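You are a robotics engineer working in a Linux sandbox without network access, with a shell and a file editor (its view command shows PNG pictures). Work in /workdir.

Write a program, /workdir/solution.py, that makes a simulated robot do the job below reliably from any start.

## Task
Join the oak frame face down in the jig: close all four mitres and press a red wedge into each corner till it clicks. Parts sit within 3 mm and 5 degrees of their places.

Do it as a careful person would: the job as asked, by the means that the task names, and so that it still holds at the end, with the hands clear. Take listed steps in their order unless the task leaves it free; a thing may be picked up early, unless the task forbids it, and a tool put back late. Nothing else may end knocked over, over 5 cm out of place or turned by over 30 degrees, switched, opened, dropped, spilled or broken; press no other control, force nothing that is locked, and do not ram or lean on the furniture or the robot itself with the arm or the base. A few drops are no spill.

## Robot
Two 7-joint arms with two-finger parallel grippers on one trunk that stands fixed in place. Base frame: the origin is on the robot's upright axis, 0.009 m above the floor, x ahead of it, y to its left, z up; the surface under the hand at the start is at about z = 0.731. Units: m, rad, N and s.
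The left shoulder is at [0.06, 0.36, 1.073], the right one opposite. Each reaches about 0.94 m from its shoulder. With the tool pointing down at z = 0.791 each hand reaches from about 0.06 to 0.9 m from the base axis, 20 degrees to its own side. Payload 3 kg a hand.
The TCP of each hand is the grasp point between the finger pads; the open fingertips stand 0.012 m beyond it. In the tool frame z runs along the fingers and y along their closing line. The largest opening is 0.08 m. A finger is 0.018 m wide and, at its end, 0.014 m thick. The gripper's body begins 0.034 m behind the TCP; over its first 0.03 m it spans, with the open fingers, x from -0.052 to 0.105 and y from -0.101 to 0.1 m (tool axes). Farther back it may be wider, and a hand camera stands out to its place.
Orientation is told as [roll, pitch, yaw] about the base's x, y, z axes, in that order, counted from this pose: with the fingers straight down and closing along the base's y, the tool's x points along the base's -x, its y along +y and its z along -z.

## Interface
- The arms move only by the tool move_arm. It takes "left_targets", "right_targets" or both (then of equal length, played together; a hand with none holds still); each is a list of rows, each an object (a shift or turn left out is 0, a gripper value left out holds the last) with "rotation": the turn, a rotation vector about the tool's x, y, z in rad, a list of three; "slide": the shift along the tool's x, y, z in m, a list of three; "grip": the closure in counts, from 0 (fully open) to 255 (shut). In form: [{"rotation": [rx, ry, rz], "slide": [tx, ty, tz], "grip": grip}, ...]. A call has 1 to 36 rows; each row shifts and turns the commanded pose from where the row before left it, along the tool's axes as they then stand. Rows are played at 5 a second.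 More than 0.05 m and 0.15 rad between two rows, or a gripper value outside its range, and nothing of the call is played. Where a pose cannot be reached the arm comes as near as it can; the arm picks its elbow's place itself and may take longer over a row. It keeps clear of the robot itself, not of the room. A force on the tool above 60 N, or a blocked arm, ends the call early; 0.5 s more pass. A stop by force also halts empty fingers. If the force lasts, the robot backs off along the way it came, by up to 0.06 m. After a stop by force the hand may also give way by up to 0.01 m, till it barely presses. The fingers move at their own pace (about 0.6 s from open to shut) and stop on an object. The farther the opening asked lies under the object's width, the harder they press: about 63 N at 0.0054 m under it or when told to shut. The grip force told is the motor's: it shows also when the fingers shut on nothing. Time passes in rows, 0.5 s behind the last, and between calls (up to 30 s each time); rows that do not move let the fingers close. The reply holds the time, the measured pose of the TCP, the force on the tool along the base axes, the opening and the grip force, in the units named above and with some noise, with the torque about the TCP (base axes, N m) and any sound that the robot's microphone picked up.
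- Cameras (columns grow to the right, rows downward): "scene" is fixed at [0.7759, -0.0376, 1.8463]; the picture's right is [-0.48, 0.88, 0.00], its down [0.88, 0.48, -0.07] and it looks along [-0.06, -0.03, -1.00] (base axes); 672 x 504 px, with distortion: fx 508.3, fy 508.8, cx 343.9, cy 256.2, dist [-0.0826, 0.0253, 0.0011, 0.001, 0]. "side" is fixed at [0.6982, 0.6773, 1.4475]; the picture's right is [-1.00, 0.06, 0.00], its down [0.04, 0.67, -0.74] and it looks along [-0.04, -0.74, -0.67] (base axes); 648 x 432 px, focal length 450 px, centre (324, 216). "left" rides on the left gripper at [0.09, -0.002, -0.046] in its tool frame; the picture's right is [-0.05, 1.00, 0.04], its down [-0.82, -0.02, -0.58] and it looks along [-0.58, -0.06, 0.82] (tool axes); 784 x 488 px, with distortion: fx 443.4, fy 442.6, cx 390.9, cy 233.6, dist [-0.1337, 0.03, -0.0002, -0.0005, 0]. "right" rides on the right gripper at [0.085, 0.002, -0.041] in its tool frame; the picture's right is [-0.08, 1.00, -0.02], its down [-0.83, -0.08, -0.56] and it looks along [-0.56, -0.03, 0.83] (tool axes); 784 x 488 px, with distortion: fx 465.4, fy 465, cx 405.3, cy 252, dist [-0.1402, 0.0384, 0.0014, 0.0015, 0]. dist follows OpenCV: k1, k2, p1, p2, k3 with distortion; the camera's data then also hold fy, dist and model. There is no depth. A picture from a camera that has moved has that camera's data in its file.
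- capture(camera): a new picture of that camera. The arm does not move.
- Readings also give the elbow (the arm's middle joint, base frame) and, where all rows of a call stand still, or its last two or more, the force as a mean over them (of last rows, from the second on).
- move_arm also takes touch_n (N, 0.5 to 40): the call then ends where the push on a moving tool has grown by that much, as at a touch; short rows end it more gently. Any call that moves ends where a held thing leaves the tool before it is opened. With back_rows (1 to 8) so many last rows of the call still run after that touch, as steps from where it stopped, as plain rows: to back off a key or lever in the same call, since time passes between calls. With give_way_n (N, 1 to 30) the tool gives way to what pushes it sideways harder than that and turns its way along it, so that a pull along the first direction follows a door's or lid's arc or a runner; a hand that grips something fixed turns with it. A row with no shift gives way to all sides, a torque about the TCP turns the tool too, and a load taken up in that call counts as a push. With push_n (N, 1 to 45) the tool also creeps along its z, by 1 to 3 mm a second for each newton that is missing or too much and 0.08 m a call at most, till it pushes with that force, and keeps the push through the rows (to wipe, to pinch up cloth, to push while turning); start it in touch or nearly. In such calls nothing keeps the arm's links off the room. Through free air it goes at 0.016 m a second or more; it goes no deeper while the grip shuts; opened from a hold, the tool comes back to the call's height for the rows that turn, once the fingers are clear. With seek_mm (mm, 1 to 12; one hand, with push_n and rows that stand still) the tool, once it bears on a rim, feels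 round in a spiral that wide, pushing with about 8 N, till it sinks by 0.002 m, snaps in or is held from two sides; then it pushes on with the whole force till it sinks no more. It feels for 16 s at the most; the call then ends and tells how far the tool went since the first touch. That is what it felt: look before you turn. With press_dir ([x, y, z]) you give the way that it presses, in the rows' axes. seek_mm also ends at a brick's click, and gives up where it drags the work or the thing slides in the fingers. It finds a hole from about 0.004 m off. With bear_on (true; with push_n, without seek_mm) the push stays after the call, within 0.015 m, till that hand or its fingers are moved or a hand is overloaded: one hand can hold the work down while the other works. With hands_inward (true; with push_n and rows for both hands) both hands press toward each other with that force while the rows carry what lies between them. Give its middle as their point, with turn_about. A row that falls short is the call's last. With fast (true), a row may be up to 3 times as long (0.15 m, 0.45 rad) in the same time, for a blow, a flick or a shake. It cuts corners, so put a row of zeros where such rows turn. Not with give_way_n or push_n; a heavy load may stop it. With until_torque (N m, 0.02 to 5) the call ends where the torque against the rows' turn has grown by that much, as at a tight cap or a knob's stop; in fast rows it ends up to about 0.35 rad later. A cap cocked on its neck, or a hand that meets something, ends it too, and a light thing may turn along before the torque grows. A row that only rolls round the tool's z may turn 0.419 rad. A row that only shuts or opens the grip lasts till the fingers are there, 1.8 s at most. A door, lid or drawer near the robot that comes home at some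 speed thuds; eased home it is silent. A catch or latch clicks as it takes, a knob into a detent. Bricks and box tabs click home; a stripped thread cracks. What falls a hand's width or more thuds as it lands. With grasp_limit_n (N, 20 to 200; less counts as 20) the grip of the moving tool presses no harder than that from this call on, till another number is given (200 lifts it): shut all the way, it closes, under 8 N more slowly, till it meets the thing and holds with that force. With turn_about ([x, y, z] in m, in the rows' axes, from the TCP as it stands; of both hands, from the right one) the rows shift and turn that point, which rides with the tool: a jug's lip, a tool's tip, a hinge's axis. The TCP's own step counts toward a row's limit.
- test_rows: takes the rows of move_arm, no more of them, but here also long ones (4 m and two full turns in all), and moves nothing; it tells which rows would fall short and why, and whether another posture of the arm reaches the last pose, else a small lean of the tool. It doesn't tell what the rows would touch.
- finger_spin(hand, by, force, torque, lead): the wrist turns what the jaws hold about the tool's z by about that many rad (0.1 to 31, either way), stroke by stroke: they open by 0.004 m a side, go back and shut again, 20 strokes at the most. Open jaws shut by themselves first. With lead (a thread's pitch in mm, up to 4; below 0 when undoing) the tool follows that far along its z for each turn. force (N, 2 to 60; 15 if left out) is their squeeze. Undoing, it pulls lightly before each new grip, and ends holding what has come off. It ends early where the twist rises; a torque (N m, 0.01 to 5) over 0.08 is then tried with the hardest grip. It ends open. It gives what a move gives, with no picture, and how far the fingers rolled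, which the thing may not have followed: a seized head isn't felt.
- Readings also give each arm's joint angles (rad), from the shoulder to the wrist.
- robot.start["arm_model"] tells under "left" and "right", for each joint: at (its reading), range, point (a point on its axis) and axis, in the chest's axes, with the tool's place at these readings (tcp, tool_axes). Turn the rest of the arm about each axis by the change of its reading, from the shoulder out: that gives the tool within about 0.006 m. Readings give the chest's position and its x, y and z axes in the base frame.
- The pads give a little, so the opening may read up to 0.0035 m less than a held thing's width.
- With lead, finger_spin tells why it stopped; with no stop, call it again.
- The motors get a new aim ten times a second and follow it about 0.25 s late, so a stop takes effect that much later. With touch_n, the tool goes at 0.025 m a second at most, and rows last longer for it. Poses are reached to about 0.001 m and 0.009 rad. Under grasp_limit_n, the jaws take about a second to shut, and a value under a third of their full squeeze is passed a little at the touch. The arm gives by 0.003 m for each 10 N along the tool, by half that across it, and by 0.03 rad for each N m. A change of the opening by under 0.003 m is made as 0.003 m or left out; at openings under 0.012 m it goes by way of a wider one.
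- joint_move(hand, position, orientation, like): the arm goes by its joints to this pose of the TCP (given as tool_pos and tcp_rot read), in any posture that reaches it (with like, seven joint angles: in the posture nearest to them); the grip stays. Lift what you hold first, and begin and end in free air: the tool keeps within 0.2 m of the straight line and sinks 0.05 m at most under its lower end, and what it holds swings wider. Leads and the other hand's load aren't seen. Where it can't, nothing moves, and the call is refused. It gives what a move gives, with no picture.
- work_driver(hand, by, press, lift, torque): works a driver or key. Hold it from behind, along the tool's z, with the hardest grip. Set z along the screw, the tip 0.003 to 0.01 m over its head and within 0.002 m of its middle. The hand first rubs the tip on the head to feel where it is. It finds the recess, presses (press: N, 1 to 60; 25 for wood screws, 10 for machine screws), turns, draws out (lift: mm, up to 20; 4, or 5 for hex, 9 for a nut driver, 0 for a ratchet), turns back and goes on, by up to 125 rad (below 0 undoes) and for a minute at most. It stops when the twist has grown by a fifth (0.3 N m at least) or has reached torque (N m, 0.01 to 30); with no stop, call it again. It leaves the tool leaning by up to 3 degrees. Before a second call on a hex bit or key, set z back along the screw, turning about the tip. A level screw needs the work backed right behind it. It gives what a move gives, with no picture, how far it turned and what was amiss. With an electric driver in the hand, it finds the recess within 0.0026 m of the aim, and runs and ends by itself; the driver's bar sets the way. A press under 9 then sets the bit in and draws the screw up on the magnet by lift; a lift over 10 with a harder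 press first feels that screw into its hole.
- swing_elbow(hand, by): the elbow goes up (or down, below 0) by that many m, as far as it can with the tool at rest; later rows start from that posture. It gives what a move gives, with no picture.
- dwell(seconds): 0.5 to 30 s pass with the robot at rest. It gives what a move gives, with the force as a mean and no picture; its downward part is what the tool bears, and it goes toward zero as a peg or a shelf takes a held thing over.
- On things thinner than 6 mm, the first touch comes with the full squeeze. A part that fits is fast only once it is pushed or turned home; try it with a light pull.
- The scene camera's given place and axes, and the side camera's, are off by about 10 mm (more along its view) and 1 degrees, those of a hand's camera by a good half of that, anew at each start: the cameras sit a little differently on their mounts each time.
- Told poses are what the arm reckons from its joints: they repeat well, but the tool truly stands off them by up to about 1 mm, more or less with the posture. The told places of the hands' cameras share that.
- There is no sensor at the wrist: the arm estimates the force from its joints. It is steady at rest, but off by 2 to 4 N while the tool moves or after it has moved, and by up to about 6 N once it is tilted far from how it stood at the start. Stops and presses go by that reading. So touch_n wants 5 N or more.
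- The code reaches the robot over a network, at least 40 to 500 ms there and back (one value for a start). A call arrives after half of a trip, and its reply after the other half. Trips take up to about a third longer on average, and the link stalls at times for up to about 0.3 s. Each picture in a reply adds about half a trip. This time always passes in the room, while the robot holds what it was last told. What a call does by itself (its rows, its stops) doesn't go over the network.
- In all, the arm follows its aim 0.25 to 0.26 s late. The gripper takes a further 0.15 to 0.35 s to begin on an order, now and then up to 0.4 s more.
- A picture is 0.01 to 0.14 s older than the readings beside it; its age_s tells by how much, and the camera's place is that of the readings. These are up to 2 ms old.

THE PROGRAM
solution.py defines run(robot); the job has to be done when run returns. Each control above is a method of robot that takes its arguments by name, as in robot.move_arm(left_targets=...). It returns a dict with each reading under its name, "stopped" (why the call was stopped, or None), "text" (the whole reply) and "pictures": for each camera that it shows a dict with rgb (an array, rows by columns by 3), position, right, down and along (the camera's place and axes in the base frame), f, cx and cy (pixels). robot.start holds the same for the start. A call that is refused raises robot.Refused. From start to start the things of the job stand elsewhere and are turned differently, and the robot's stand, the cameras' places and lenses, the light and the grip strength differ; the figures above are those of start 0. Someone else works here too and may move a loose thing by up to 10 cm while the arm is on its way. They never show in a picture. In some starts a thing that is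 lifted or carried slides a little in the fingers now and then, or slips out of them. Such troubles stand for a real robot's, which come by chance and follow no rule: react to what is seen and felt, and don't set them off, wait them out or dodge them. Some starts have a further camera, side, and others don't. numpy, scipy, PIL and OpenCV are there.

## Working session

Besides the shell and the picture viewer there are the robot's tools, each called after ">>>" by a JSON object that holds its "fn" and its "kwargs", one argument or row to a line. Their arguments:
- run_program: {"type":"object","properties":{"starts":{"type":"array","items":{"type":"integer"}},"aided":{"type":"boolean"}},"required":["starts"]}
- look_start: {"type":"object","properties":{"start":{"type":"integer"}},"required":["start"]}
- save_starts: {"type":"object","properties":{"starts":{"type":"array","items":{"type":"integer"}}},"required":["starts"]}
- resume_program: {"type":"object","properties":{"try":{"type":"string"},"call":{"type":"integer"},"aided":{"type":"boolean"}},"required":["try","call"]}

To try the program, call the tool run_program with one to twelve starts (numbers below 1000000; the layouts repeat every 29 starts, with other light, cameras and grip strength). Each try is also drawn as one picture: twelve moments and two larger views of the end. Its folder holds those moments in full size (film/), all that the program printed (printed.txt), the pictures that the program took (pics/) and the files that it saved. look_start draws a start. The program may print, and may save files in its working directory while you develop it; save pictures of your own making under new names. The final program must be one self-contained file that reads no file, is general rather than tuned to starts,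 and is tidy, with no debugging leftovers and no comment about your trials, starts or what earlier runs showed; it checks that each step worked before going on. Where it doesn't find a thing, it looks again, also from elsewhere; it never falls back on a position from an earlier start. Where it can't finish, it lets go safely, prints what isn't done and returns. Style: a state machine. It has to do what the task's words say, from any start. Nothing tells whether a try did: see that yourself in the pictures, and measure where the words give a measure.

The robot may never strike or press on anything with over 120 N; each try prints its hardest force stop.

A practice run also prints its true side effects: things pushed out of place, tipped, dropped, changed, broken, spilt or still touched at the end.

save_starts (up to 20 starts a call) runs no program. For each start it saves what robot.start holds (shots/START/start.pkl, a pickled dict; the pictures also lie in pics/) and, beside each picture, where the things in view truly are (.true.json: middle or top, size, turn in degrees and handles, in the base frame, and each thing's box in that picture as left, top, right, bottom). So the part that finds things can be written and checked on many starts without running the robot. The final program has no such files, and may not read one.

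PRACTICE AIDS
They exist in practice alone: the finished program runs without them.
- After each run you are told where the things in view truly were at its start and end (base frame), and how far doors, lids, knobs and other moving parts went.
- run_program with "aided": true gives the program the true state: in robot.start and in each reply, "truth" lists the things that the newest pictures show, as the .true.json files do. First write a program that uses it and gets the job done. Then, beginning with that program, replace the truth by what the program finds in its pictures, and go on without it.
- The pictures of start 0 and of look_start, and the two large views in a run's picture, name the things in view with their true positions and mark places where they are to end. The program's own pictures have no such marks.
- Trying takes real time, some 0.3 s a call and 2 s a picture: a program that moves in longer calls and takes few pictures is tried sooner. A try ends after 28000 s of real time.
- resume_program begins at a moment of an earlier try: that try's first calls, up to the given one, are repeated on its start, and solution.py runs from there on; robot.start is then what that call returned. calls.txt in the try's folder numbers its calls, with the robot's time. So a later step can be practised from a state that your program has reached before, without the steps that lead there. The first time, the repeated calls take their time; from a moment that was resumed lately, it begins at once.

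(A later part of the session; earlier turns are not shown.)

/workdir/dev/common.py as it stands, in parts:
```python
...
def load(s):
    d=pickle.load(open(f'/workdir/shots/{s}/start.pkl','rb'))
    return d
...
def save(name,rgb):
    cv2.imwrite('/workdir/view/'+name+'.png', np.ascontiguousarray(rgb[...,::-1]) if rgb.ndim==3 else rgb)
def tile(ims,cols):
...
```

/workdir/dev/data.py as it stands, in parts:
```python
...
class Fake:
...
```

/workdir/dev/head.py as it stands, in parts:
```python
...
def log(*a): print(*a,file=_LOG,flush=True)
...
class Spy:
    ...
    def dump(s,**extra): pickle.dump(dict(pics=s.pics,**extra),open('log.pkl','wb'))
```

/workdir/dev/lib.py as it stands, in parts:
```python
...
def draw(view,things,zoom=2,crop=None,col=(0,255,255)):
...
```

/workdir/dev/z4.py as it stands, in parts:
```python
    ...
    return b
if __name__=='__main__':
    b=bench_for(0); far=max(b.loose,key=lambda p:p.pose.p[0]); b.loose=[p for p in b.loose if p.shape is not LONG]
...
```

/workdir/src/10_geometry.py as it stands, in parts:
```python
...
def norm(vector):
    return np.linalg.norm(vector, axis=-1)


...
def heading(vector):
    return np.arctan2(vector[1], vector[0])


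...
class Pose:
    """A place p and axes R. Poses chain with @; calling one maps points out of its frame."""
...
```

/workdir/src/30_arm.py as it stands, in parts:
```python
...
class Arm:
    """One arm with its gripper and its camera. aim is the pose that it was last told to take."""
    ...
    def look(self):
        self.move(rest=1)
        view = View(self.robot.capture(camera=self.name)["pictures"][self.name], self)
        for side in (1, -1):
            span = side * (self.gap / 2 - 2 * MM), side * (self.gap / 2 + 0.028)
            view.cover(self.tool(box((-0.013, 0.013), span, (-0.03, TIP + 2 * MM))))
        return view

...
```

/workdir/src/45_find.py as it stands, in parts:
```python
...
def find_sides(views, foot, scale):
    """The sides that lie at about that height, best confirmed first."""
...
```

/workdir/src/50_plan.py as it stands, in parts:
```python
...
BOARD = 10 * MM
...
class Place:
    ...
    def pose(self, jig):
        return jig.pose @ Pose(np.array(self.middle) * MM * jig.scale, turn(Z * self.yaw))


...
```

>>> {"fn": "run_program", "kwargs": {
  "starts": [1,4,9,14,15,18,20,22],
  "aided": true
}}

```text
start 1: the program ran to its end; ended at 281 s after 229 calls; force stops 0; side effects: none; picture: runs/024_start1/film.png
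truly, at the start (base frame, m): frame jig middle [0.707, -0.12, 0.756], turned 89.0 degrees; long oak side middle [0.723, 0.27, 0.763], turned -18.0 degrees; short oak side middle [0.765, -0.406, 0.763], turned 162.0 degrees; long oak side middle [0.733, 0.162, 0.763], turned 163.0 degrees; short oak side middle [0.728, -0.465, 0.763], turned -35.0 degrees; red corner wedge middle [0.642, -0.322, 0.759], turned -39.0 degrees; red corner wedge middle [0.622, -0.352, 0.759], turned -89.0 degrees; red corner wedge middle [0.636, -0.504, 0.759], turned -18.0 degrees; red corner wedge middle [0.631, -0.406, 0.759], turned -39.0 degrees; long side board middle [0.743, 0.19, 0.748], turned -97.0 degrees; short side board middle [0.692, -0.426, 0.748], turned -110.0 degrees
truly, at the end (base frame, m): frame jig middle [0.707, -0.121, 0.756], turned 89.0 degrees; long oak side middle [0.723, 0.27, 0.763], turned -18.0 degrees; short oak side middle [0.848, -0.101, 0.754], turned -83.0 degrees; long oak side middle [0.702, 0.066, 0.754], turned -3.0 degrees; short oak side middle [0.644, -0.122, 0.768], turned -90.0 degrees; red corner wedge middle [0.642, -0.322, 0.759], turned -39.0 degrees; red corner wedge middle [0.622, -0.352, 0.759], turned -89.0 degrees; red corner wedge middle [0.636, -0.504, 0.759], turned -18.0 degrees; red corner wedge middle [0.631, -0.406, 0.759], turned -39.0 degrees
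0 0 0 Not done: the long side at (0, -67) mm in the jig; the long side at (0, 67) mm in the jig; the short side at (92, 0) mm in the jig; the short side at (-92, 0) mm in the jig; the wedge at (95, 70) mm in the jig; the wedge at (95, -70) mm in the jig; the wedge at (-95, 70) mm in the jig; the wedge at (-95, -70) mm in the jig
calls 229 pics 49 t=281 real 189 cpu 20

start 4: the program ran to its end; ended at 321 s after 258 calls; force stops 0; side effects: none; picture: runs/024_start4/film.png
truly, at the start (base frame, m): frame jig middle [0.611, -0.04, 0.761], turned -4.0 degrees; long oak side middle [0.515, 0.294, 0.769], turned 1.0 degrees; short oak side middle [0.698, -0.287, 0.769], turned -171.0 degrees; long oak side middle [0.557, 0.203, 0.769], turned 29.0 degrees; short oak side middle [0.753, -0.391, 0.769], turned 6.0 degrees; red corner wedge middle [0.555, -0.223, 0.765], turned 153.0 degrees; red corner wedge middle [0.707, -0.234, 0.765], turned -64.0 degrees; red corner wedge middle [0.56, -0.354, 0.765], turned -142.0 degrees; red corner wedge middle [0.541, -0.444, 0.765], turned -137.0 degrees; long side board middle [0.555, 0.277, 0.754], turned -98.0 degrees; short side board middle [0.658, -0.342, 0.754], turned -92.0 degrees
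truly, at the end (base frame, m): frame jig middle [0.611, -0.04, 0.761], turned -4.0 degrees; long oak side middle [0.455, -0.043, 0.759], turned 89.0 degrees; short oak side middle [0.637, 0.122, 0.766], turned 174.0 degrees; long oak side middle [0.775, -0.062, 0.766], turned 92.0 degrees; short oak side middle [0.577, -0.169, 0.759], turned -19.0 degrees; red corner wedge middle [0.555, -0.223, 0.765], turned 153.0 degrees; red corner wedge middle [0.707, -0.234, 0.765], turned -64.0 degrees; red corner wedge middle [0.56, -0.354, 0.765], turned -142.0 degrees; red corner wedge middle [0.541, -0.444, 0.765], turned -137.0 degrees
90 0 0 90 Not done: the long side at (0, -67) mm in the jig; the long side at (0, 67) mm in the jig; the short side at (92, 0) mm in the jig; the short side at (-92, 0) mm in the jig; the wedge at (95, 70) mm in the jig; the wedge at (95, -70) mm in the jig; the wedge at (-95, 70) mm in the jig; the wedge at (-95, -70) mm in the jig
calls 258 pics 53 t=321 real 222 cpu 20

start 9: the program ran to its end; ended at 369 s after 252 calls; force stops 0; side effects: none; picture: runs/024_start9/film.png
truly, at the start (base frame, m): frame jig middle [0.656, -0.056, 0.747], turned -96.0 degrees; long oak side middle [0.627, 0.321, 0.754], turned 13.0 degrees; short oak side middle [0.776, -0.326, 0.754], turned 177.0 degrees; long oak side middle [0.664, 0.232, 0.754], turned -159.0 degrees; short oak side middle [0.757, -0.418, 0.754], turned 161.0 degrees; red corner wedge middle [0.686, -0.248, 0.75], turned -61.0 degrees; red corner wedge middle [0.656, -0.381, 0.75], turned -147.0 degrees; red corner wedge middle [0.767, -0.466, 0.75], turned -160.0 degrees; red corner wedge middle [0.724, -0.457, 0.75], turned 179.0 degrees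; long side board middle [0.634, 0.262, 0.738], turned -70.0 degrees
truly, at the end (base frame, m): frame jig middle [0.656, -0.056, 0.747], turned -96.0 degrees; long oak side middle [0.635, -0.215, 0.745], turned -2.0 degrees; short oak side middle [0.801, -0.05, 0.754], turned 53.0 degrees; long oak side middle [0.678, 0.053, 0.772], turned 176.0 degrees; short oak side middle [0.501, -0.083, 0.745], turned 77.0 degrees; red corner wedge middle [0.683, -0.268, 0.75], turned 23.0 degrees; red corner wedge middle [0.656, -0.381, 0.75], turned -146.0 degrees; red corner wedge middle [0.767, -0.466, 0.75], turned -160.0 degrees; red corner wedge middle [0.724, -0.457, 0.75], turned 179.0 degrees
9 0 0 0 Not done: the long side at (0, -67) mm in the jig; the long side at (0, 67) mm in the jig; the short side at (92, 0) mm in the jig; the short side at (-92, 0) mm in the jig; the wedge at (95, 70) mm in the jig; the wedge at (95, -70) mm in the jig; the wedge at (-95, 70) mm in the jig; the wedge at (-95, -70) mm in the jig
calls 252 pics 53 t=369 real 230 cpu 20

start 14: the program ran to its end; ended at 322 s after 263 calls; force stops 0; side effects: none; picture: runs/024_start14/film.png
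truly, at the start (base frame, m): frame jig middle [0.672, -0.071, 0.762], turned -76.0 degrees; long oak side middle [0.654, 0.277, 0.77], turned -62.0 degrees; short oak side middle [0.81, -0.281, 0.769], turned 33.0 degrees; long oak side middle [0.555, 0.111, 0.77], turned -165.0 degrees; short oak side middle [0.755, -0.439, 0.769], turned -10.0 degrees; red corner wedge middle [0.623, -0.43, 0.764], turned 74.0 degrees; red corner wedge middle [0.698, -0.342, 0.764], turned -3.0 degrees; red corner wedge middle [0.705, -0.479, 0.764], turned -84.0 degrees; red corner wedge middle [0.645, -0.475, 0.764], turned -55.0 degrees; long side board middle [0.624, 0.207, 0.754], turned -86.0 degrees; short side board middle [0.728, -0.374, 0.753], turned -93.0 degrees
truly, at the end (base frame, m): frame jig middle [0.672, -0.071, 0.762], turned -76.0 degrees; long oak side middle [0.664, -0.158, 0.783], turned -167.0 degrees; short oak side middle [0.592, -0.058, 0.778], turned -100.0 degrees; long oak side middle [0.624, 0.07, 0.769], turned -168.0 degrees; short oak side middle [0.746, -0.01, 0.784], turned -64.0 degrees; red corner wedge middle [0.623, -0.43, 0.764], turned 74.0 degrees; red corner wedge middle [0.698, -0.342, 0.764], turned -3.0 degrees; red corner wedge middle [0.705, -0.479, 0.764], turned -84.0 degrees; red corner wedge middle [0.645, -0.475, 0.764], turned -55.0 degrees
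11 27 28 4 Not done: the long side at (0, -67) mm in the jig; the long side at (0, 67) mm in the jig; the short side at (92, 0) mm in the jig; the short side at (-92, 0) mm in the jig; the wedge at (95, 70) mm in the jig; the wedge at (95, -70) mm in the jig; the wedge at (-95, 70) mm in the jig; the wedge at (-95, -70) mm in the jig
calls 263 pics 55 t=322 real 221 cpu 21

start 15: the program ran to its end; ended at 287 s after 228 calls; force stops 0; side effects: none; picture: runs/024_start15/film.png
truly, at the start (base frame, m): frame jig middle [0.633, -0.181, 0.752], turned -85.0 degrees; long oak side middle [0.655, -0.392, 0.759], turned -157.0 degrees; short oak side middle [0.753, 0.153, 0.759], turned 6.0 degrees; long oak side middle [0.627, -0.52, 0.759], turned -156.0 degrees; short oak side middle [0.742, 0.065, 0.759], turned 170.0 degrees; red corner wedge middle [0.622, 0.142, 0.754], turned -132.0 degrees; red corner wedge middle [0.629, 0.021, 0.754], turned -92.0 degrees; red corner wedge middle [0.738, 0.197, 0.754], turned 164.0 degrees; red corner wedge middle [0.744, 0.013, 0.754], turned -74.0 degrees; long side board middle [0.658, -0.476, 0.743], turned -91.0 degrees; short side board middle [0.702, 0.113, 0.743], turned -97.0 degrees
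truly, at the end (base frame, m): frame jig middle [0.633, -0.181, 0.752], turned -85.0 degrees; long oak side middle [0.774, -0.174, 0.75], turned -87.0 degrees; short oak side middle [0.753, 0.153, 0.759], turned 6.0 degrees; long oak side middle [0.495, -0.172, 0.75], turned 92.0 degrees; short oak side middle [0.651, 0.04, 0.769], turned -161.0 degrees; red corner wedge middle [0.622, 0.142, 0.754], turned -132.0 degrees; red corner wedge middle [0.626, 0.026, 0.755], turned -84.0 degrees; red corner wedge middle [0.738, 0.197, 0.754], turned 164.0 degrees; red corner wedge middle [0.744, 0.015, 0.754], turned -74.0 degrees
0 0 170 Not done: the long side at (0, -67) mm in the jig; the long side at (0, 67) mm in the jig; the short side at (92, 0) mm in the jig; the short side at (-92, 0) mm in the jig; the wedge at (95, 70) mm in the jig; the wedge at (95, -70) mm in the jig; the wedge at (-95, 70) mm in the jig; the wedge at (-95, -70) mm in the jig
calls 228 pics 50 t=287 real 198 cpu 21

start 18: the program ran to its end; ended at 312 s after 256 calls; force stops 0; side effects: none; picture: runs/024_start18/film.png
truly, at the start (base frame, m): frame jig middle [0.677, -0.177, 0.75], turned -82.0 degrees; long oak side middle [0.644, -0.532, 0.757], turned 2.0 degrees; short oak side middle [0.677, 0.098, 0.756], turned 36.0 degrees; long oak side middle [0.672, -0.454, 0.757], turned -3.0 degrees; short oak side middle [0.659, 0.153, 0.756], turned 21.0 degrees; red corner wedge middle [0.622, -0.354, 0.744], turned 47.0 degrees; red corner wedge middle [0.687, -0.358, 0.744], turned 5.0 degrees; red corner wedge middle [0.633, 0.214, 0.752], turned 110.0 degrees; red corner wedge middle [0.823, 0.214, 0.752], turned -18.0 degrees; short side board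 middle [0.722, 0.121, 0.742], turned 92.0 degrees; long side board middle [0.669, -0.479, 0.742], turned 81.0 degrees
truly, at the end (base frame, m): frame jig middle [0.677, -0.177, 0.75], turned -82.0 degrees; long oak side middle [0.585, -0.365, 0.759], turned 32.0 degrees; short oak side middle [0.733, -0.337, 0.771], turned -14.0 degrees; long oak side middle [0.799, -0.188, 0.748], turned -81.0 degrees; short oak side middle [0.695, -0.014, 0.754], turned -170.0 degrees; red corner wedge middle [0.648, -0.361, 0.744], turned -27.0 degrees; red corner wedge middle [0.687, -0.358, 0.744], turned 5.0 degrees; red corner wedge middle [0.633, 0.214, 0.752], turned 110.0 degrees; red corner wedge middle [0.823, 0.214, 0.752], turned -18.0 degrees
0 lay_aside: the right arm stopped on its way
90 92 Not done: the long side at (0, -67) mm in the jig; the long side at (0, 67) mm in the jig; the short side at (92, 0) mm in the jig; the short side at (-92, 0) mm in the jig; the wedge at (95, 70) mm in the jig; the wedge at (95, -70) mm in the jig; the wedge at (-95, 70) mm in the jig; the wedge at (-95, -70) mm in the jig
calls 256 pics 53 t=312 real 209 cpu 19

start 20: the program ran to its end; ended at 290 s after 237 calls; force stops 0; side effects: none; picture: runs/024_start20/film.png
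truly, at the start (base frame, m): frame jig middle [0.711, -0.118, 0.757], turned -16.0 degrees; long oak side middle [0.781, 0.258, 0.764], turned 1.0 degrees; short oak side middle [0.738, -0.366, 0.764], turned -169.0 degrees; long oak side middle [0.748, 0.193, 0.764], turned -176.0 degrees; short oak side middle [0.686, -0.5, 0.764], turned -76.0 degrees; red corner wedge middle [0.702, -0.307, 0.759], turned -98.0 degrees; red corner wedge middle [0.639, -0.313, 0.759], turned -161.0 degrees; red corner wedge middle [0.76, -0.427, 0.759], turned -66.0 degrees; red corner wedge middle [0.569, -0.458, 0.759], turned -17.0 degrees; long side board middle [0.782, 0.221, 0.749], turned -103.0 degrees
truly, at the end (base frame, m): frame jig middle [0.711, -0.118, 0.757], turned -16.0 degrees; long oak side middle [0.552, -0.028, 0.755], turned 65.0 degrees; short oak side middle [0.757, 0.057, 0.755], turned -18.0 degrees; long oak side middle [0.748, 0.193, 0.764], turned -176.0 degrees; short oak side middle [0.679, -0.226, 0.767], turned -52.0 degrees; red corner wedge middle [0.702, -0.307, 0.759], turned -98.0 degrees; red corner wedge middle [0.639, -0.313, 0.759], turned -161.0 degrees; red corner wedge middle [0.76, -0.427, 0.759], turned -66.0 degrees; red corner wedge middle [0.569, -0.458, 0.759], turned -17.0 degrees
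180 11 180 Not done: the long side at (0, -67) mm in the jig; the long side at (0, 67) mm in the jig; the short side at (92, 0) mm in the jig; the short side at (-92, 0) mm in the jig; the wedge at (95, 70) mm in the jig; the wedge at (95, -70) mm in the jig; the wedge at (-95, 70) mm in the jig; the wedge at (-95, -70) mm in the jig
calls 237 pics 49 t=290 real 199 cpu 20

start 22: the program ran to its end; ended at 353 s after 245 calls; force stops 0; side effects: none; picture: runs/024_start22/film.png
truly, at the start (base frame, m): frame jig middle [0.626, -0.211, 0.744], turned -104.0 degrees; long oak side middle [0.596, -0.583, 0.751], turned -178.0 degrees; short oak side middle [0.617, 0.021, 0.751], turned -46.0 degrees; long oak side middle [0.552, -0.483, 0.751], turned -180.0 degrees; short oak side middle [0.628, 0.099, 0.751], turned 174.0 degrees; red corner wedge middle [0.636, 0.168, 0.746], turned 150.0 degrees; red corner wedge middle [0.75, -0.007, 0.746], turned 132.0 degrees; red corner wedge middle [0.695, -0.027, 0.746], turned -123.0 degrees; red corner wedge middle [0.577, 0.167, 0.746], turned 177.0 degrees; short side board middle [0.65, 0.061, 0.735], turned 80.0 degrees; long side board middle [0.582, -0.516, 0.736], turned 94.0 degrees
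truly, at the end (base frame, m): frame jig middle [0.626, -0.211, 0.744], turned -104.0 degrees; long oak side middle [0.505, -0.144, 0.754], turned -77.0 degrees; short oak side middle [0.613, -0.365, 0.743], turned 172.0 degrees; long oak side middle [0.795, -0.254, 0.742], turned -112.0 degrees; short oak side middle [0.644, -0.138, 0.757], turned 165.0 degrees; red corner wedge middle [0.636, 0.168, 0.746], turned 150.0 degrees; red corner wedge middle [0.75, -0.007, 0.746], turned 132.0 degrees; red corner wedge middle [0.695, -0.027, 0.746], turned -123.0 degrees; red corner wedge middle [0.577, 0.167, 0.746], turned 177.0 degrees
180 16 0 178 Not done: the long side at (0, -67) mm in the jig; the long side at (0, 67) mm in the jig; the short side at (92, 0) mm in the jig; the short side at (-92, 0) mm in the jig; the wedge at (95, 70) mm in the jig; the wedge at (95, -70) mm in the jig; the wedge at (-95, 70) mm in the jig; the wedge at (-95, -70) mm in the jig
calls 245 pics 51 t=353 real 222 cpu 18
```

```bash
cd /workdir/dev && cat > d1.py <<'E'
from data import *
import ast
S=[]
for s in (1,4,9,14,15,18,20,22):
    run=f'024_start{s}/'; 
    d=pickle.load(open(f'/workdir/runs/{run}log.pkl','rb')); r=Fake(load(0))
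    for l in open(f'/workdir/runs/{run}log.txt'):
        if l.startswith('   jig '): sc=float(l.split(' s=')[1].split()[0])
        if l.startswith('DROP'):
            _,i,j,t=l.split(' ',3); t=ast.literal_eval(t)
            S.append(dict(s=s,t=t,sc=sc,pics=d['pics'][int(i):int(j)],left=d['left'],right=d['right']))
pickle.dump(S,open('drops.pkl','wb'))
for k,x in enumerate(S): print(k,x['s'],len(x['pics']),{a:b for a,b in x['t'].items() if a in('name','centre','size','yaw','tilt')})
E
python d1.py; cat >> data.py <<'E'
def drops():
    r=Fake(load(0)); out=[]
    for x in pickle.load(open('/workdir/dev/drops.pkl','rb')):
        V=[]
        for p in x['pics']:
            h=p['cam']; a=Arm(r,h); a.reply=p['read']; a.correction=Pose(*x[h][:2]); a.wood=x[h][3]; a.table=x[h][2]; a.move=lambda **k:0; r.capture=lambda camera:{'pictures':{h:p['pic']}}
            v=a.look(); v.truth=p['truth']; V.append(v)
        out.append((x['t'],x['sc'],V))
    return out
E
python - <<'E'
from data import *
ims=[]
for k,(t,sc,V) in enumerate(drops()):
    if t['tilt']>10:
        im=draw(V[1],[],1,(np.array(t['centre']),200)); cv2.putText(im,f"{k} {t['tilt']}",(4,18),0,.6,(0,255,255),2); ims.append(im[70:330] if 0 else im)
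save('p',tile(ims,5))
E
```

```text
0 1 3 {'name': 'short oak side', 'centre': [0.848, -0.101, 0.754], 'size': [0.168, 0.036, 0.022], 'yaw': -83.0, 'tilt': 0}
1 1 3 {'name': 'short oak side', 'centre': [0.644, -0.122, 0.768], 'size': [0.168, 0.036, 0.022], 'yaw': -90.0, 'tilt': 0}
2 1 3 {'name': 'long oak side', 'centre': [0.702, 0.066, 0.754], 'size': [0.217, 0.036, 0.022], 'yaw': -3.0, 'tilt': 0}
3 4 3 {'name': 'short oak side', 'centre': [0.637, 0.122, 0.766], 'size': [0.16, 0.034, 0.021], 'yaw': 174.0, 'tilt': 90}
4 4 3 {'name': 'short oak side', 'centre': [0.577, -0.169, 0.759], 'size': [0.16, 0.034, 0.021], 'yaw': -19.0, 'tilt': 0}
5 4 3 {'name': 'long oak side', 'centre': [0.455, -0.043, 0.759], 'size': [0.207, 0.034, 0.021], 'yaw': 89.0, 'tilt': 0}
6 4 3 {'name': 'long oak side', 'centre': [0.775, -0.062, 0.766], 'size': [0.207, 0.034, 0.021], 'yaw': 92.0, 'tilt': 90}
7 9 3 {'name': 'short oak side', 'centre': [0.801, -0.05, 0.754], 'size': [0.177, 0.037, 0.023], 'yaw': 53.0, 'tilt': 9}
8 9 3 {'name': 'short oak side', 'centre': [0.501, -0.083, 0.745], 'size': [0.177, 0.037, 0.023], 'yaw': 77.0, 'tilt': 0}
9 9 3 {'name': 'long oak side', 'centre': [0.678, 0.053, 0.772], 'size': [0.229, 0.037, 0.023], 'yaw': 176.0, 'tilt': 0}
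10 9 3 {'name': 'long oak side', 'centre': [0.635, -0.215, 0.745], 'size': [0.229, 0.037, 0.023], 'yaw': -2.0, 'tilt': 0}
11 14 3 {'name': 'short oak side', 'centre': [0.745, -0.006, 0.785], 'size': [0.175, 0.037, 0.023], 'yaw': -63.0, 'tilt': 11}
12 14 3 {'name': 'short oak side', 'centre': [0.592, -0.058, 0.778], 'size': [0.175, 0.037, 0.023], 'yaw': -100.0, 'tilt': 27}
13 14 3 {'name': 'long oak side', 'centre': [0.624, 0.07, 0.769], 'size': [0.227, 0.037, 0.023], 'yaw': -168.0, 'tilt': 28}
14 14 3 {'name': 'long oak side', 'centre': [0.664, -0.158, 0.783], 'size': [0.227, 0.037, 0.023], 'yaw': -167.0, 'tilt': 4}
15 15 3 {'name': 'long oak side', 'centre': [0.774, -0.174, 0.75], 'size': [0.225, 0.037, 0.023], 'yaw': -87.0, 'tilt': 0}
16 15 3 {'name': 'long oak side', 'centre': [0.495, -0.172, 0.75], 'size': [0.225, 0.037, 0.023], 'yaw': 92.0, 'tilt': 0}
17 15 3 {'name': 'short oak side', 'centre': [0.651, 0.04, 0.769], 'size': [0.174, 0.037, 0.023], 'yaw': -161.0, 'tilt': 170}
18 18 3 {'name': 'long oak side', 'centre': [0.799, -0.188, 0.748], 'size': [0.207, 0.034, 0.021], 'yaw': -81.0, 'tilt': 0}
19 18 3 {'name': 'short oak side', 'centre': [0.695, -0.014, 0.754], 'size': [0.16, 0.034, 0.021], 'yaw': -170.0, 'tilt': 90}
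20 18 3 {'name': 'short oak side', 'centre': [0.733, -0.337, 0.771], 'size': [0.16, 0.034, 0.021], 'yaw': -14.0, 'tilt': 92}
21 20 3 {'name': 'short oak side', 'centre': [0.757, 0.057, 0.755], 'size': [0.164, 0.035, 0.021], 'yaw': -18.0, 'tilt': 180}
22 20 3 {'name': 'short oak side', 'centre': [0.679, -0.226, 0.767], 'size': [0.164, 0.035, 0.021], 'yaw': -52.0, 'tilt': 11}
23 20 3 {'name': 'long oak side', 'centre': [0.552, -0.028, 0.755], 'size': [0.212, 0.035, 0.021], 'yaw': 65.0, 'tilt': 180}
24 22 3 {'name': 'long oak side', 'centre': [0.795, -0.254, 0.742], 'size': [0.226, 0.037, 0.023], 'yaw': -112.0, 'tilt': 180}
25 22 3 {'name': 'long oak side', 'centre': [0.505, -0.144, 0.754], 'size': [0.226, 0.037, 0.023], 'yaw': -77.0, 'tilt': 16}
26 22 3 {'name': 'short oak side', 'centre': [0.644, -0.138, 0.757], 'size': [0.175, 0.037, 0.023], 'yaw': 165.0, 'tilt': 0}
27 22 3 {'name': 'short oak side', 'centre': [0.613, -0.365, 0.743], 'size': [0.175, 0.037, 0.023], 'yaw': 172.0, 'tilt': 178}
```

View /workdir/view/p.png

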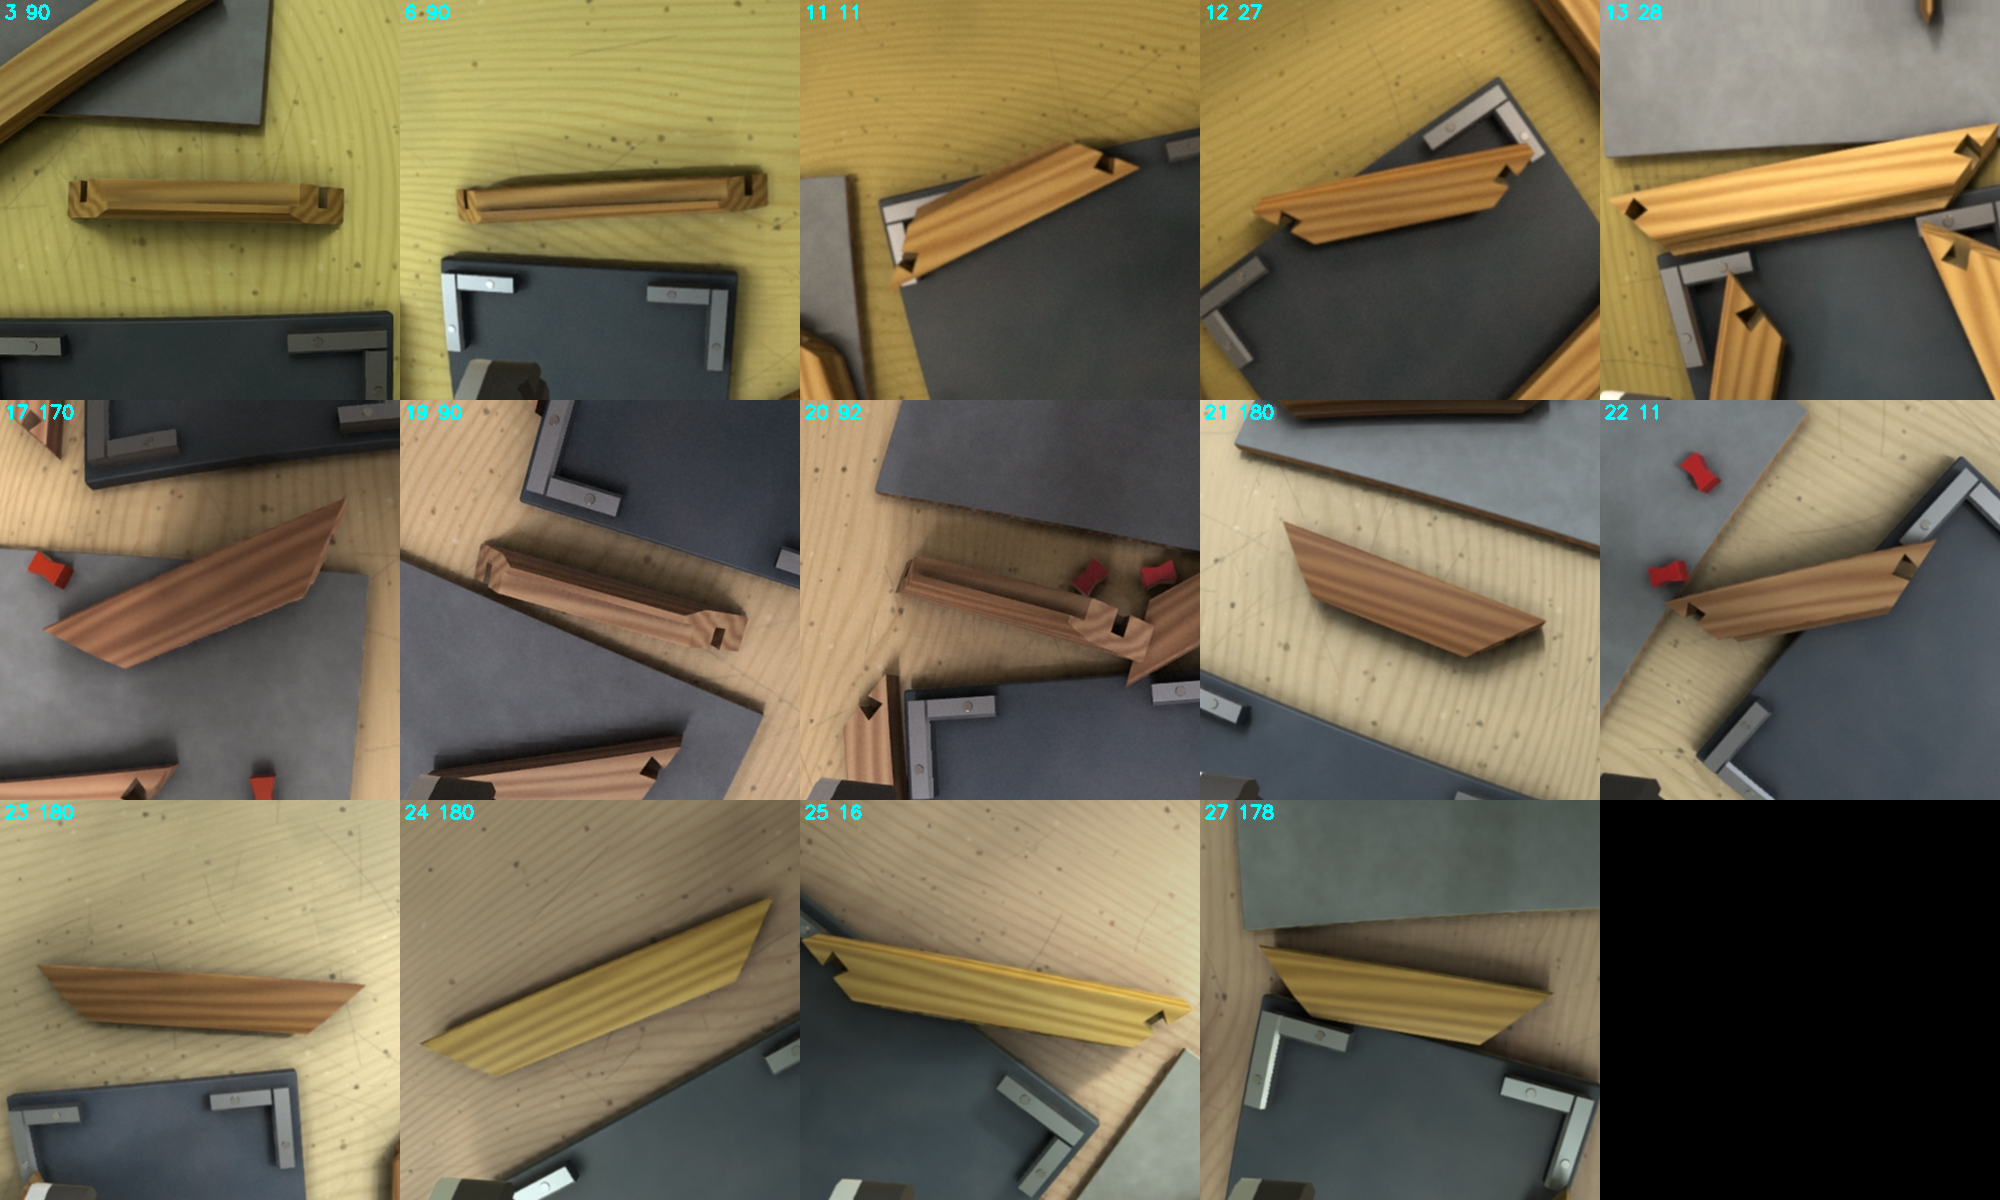

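```bash
cd /workdir/dev && cat > d2.py <<'E'
from data import *
import sys
def rep(S,t):
    if not S: return 'none'.ljust(44)
    f=min(S,key=lambda f:norm(f.pose.p-t['centre'])); e=(f.pose.p-t['centre'])*1000
    tilt=np.degrees(np.arccos(np.clip(f.pose.R[2,2],-1,1))); dy=(np.degrees(heading(f.pose.R[:,0]))-t['yaw']+90)%180-90
    return ('%s %5.1f %5.1f y%5.1f t%4.0f s%.2f n%d %s'%(f.shape.name[0]==t['name'][0] and ' ' or 'X',norm(e[:2]),e[2],dy,tilt,f.support,len(S),'' if norm(e)<3.5 and abs(tilt-t['tilt'])<4 else '**')).ljust(44)
def false(S,V): return [round(float(f.support),2) for f in S if all(norm((f.pose.p-u['centre'])[:2])>.02 for v in V for u in v.truth if 'oak' in u['name'])]
if __name__=='__main__':
  for k,(t,sc,V) in enumerate(drops()):
    if len(sys.argv)>1 and str(k) not in sys.argv[1:]: continue
    t0=time.time(); A=find_sides(V[:1],V[0].arm.table+BOARD,sc); t1=time.time()
    near=[a for a in A if norm(a.pose.p-t['centre'])<.04]
    B=find_sides(V[1:],near[0].pose.p[2]-.011 if near else V[0].arm.table+BOARD,sc)
    print('%2d %3d |'%(k,t['tilt']),rep(A,t),'|',rep(B,t),'%.1f %.1f'%(t1-t0,time.time()-t1),false(A,V),false(B,V),flush=True)
E
python d2.py
```

```text
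 0   0 |     0.7   0.5 y  0.4 t   0 s0.62 n3          |     0.5  -0.1 y  0.4 t   0 s0.66 n1          0.7 0.8 [] []
 1   0 |     0.5   1.7 y  0.1 t   0 s0.85 n3          |     0.4  -0.1 y  0.1 t   0 s0.78 n1          0.7 0.9 [] []
 2   0 |     0.4   1.8 y  0.2 t   4 s0.68 n4          |     0.2   1.1 y  0.1 t   0 s0.64 n1          0.7 0.9 [] []
 3  90 | X 113.4   2.1 y 35.1 t   0 s0.81 n2 **       | X 113.4   2.2 y 35.2 t   0 s0.81 n1 **       0.6 0.8 [] []
 4   0 |     1.0   0.4 y  0.4 t   0 s0.74 n2          |     0.8  -0.1 y  0.5 t   0 s0.66 n1          0.6 0.9 [] []
 5   0 |     1.0   1.6 y -0.5 t   0 s0.63 n3          |     0.8  -0.2 y -0.4 t   0 s0.68 n2          0.7 0.6 [] []
 6  90 | X  16.4   1.0 y -0.4 t  12 s0.49 n2 **       | none                                         0.7 0.9 [] []
 7   9 |     0.6   2.0 y  0.1 t   7 s0.74 n2          |     0.4   1.3 y  0.2 t   8 s0.72 n1          0.5 0.8 [0.68] []
 8   0 |     0.8   1.8 y -0.2 t   0 s0.70 n2          |     0.5   1.2 y -0.3 t   0 s0.67 n1          0.5 0.9 [] []
 9   0 |     0.7   3.0 y  0.2 t   0 s0.71 n3          |     0.8   0.4 y  0.2 t   0 s0.62 n1          0.5 0.8 [] []
10   0 |     0.2   2.3 y  0.2 t   0 s0.68 n3          |     0.5   0.8 y  0.1 t   0 s0.68 n1          0.5 0.8 [] []
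11  11 |     0.7   1.7 y  0.0 t   5 s0.62 n4 **       |     1.9  -3.7 y -0.1 t   5 s0.50 n1 **       0.6 0.7 [] []
12  27 |     4.3  -6.0 y  0.2 t   0 s0.39 n4 **       |     2.7  -8.6 y -0.5 t  12 s0.37 n3 **       0.6 0.8 [0.52] []
13  28 |     2.9  -6.2 y  0.1 t   0 s0.53 n4 **       |     1.8  -3.5 y -0.0 t  11 s0.48 n2 **       0.6 0.8 [] [0.55]
14   4 |     0.1  -3.1 y -0.2 t   0 s0.72 n4          |     1.1  -1.5 y  0.3 t   4 s0.67 n2          0.6 0.9 [0.39] []
15   0 |     0.9   0.6 y -0.5 t   0 s0.81 n1          |     0.5   1.3 y -0.5 t   0 s0.65 n1          0.8 0.9 [] []
16   0 |     0.4   0.8 y  0.1 t   0 s0.77 n1          |     0.5   1.3 y  0.1 t   0 s0.73 n1          0.7 0.8 [] []
17 170 |   153.1 -10.7 y-13.4 t   2 s0.82 n2 **       |   148.4 -10.6 y-17.8 t   0 s0.36 n1 **       0.6 0.8 [] []
18   0 |     1.4   1.0 y  0.3 t   0 s0.76 n2          |     1.3   0.7 y  0.2 t   0 s0.74 n1          0.7 0.8 [0.41] []
19  90 |     6.8  11.2 y -0.5 t   3 s0.44 n3 **       |   113.1   3.3 y 25.7 t   0 s0.78 n1 **       0.7 0.9 [] []
20  92 | X 161.9 -22.7 y-66.8 t   0 s0.61 n1 **       | X 150.6 -10.7 y 46.2 t   0 s0.41 n1 **       0.5 0.7 [] []
21 180 | X 136.8   9.4 y 22.2 t   0 s0.68 n2 **       |    10.6   0.5 y  0.5 t   0 s0.36 n1 **       0.6 0.7 [] []
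22  11 |     1.1  -5.2 y -0.4 t   6 s0.70 n2 **       |     0.5   1.3 y -0.3 t  11 s0.71 n1          0.7 0.9 [] []
23 180 |     9.3  17.3 y  1.1 t   0 s0.46 n3 **       |     0.6   0.5 y -0.0 t   0 s0.46 n2 **       0.7 0.8 [] []
24 180 | X 327.4  12.8 y 65.6 t   0 s0.78 n2 **       |     1.9   3.4 y -0.3 t   0 s0.39 n1 **       0.6 0.8 [] []
25  16 |     2.1   1.6 y -0.5 t  13 s0.72 n3          |     0.9   3.8 y -0.1 t  15 s0.69 n1 **       0.6 0.8 [] []
26   0 |     0.7   2.5 y  0.1 t   0 s0.84 n3          |     1.7   4.4 y -0.7 t   0 s0.65 n2 **       0.6 0.8 [] []
27 178 | X 233.3  15.3 y -7.7 t   0 s0.68 n1 **       |     1.3   6.3 y -0.6 t   0 s0.43 n1 **       0.8 0.8 [0.68] []
```

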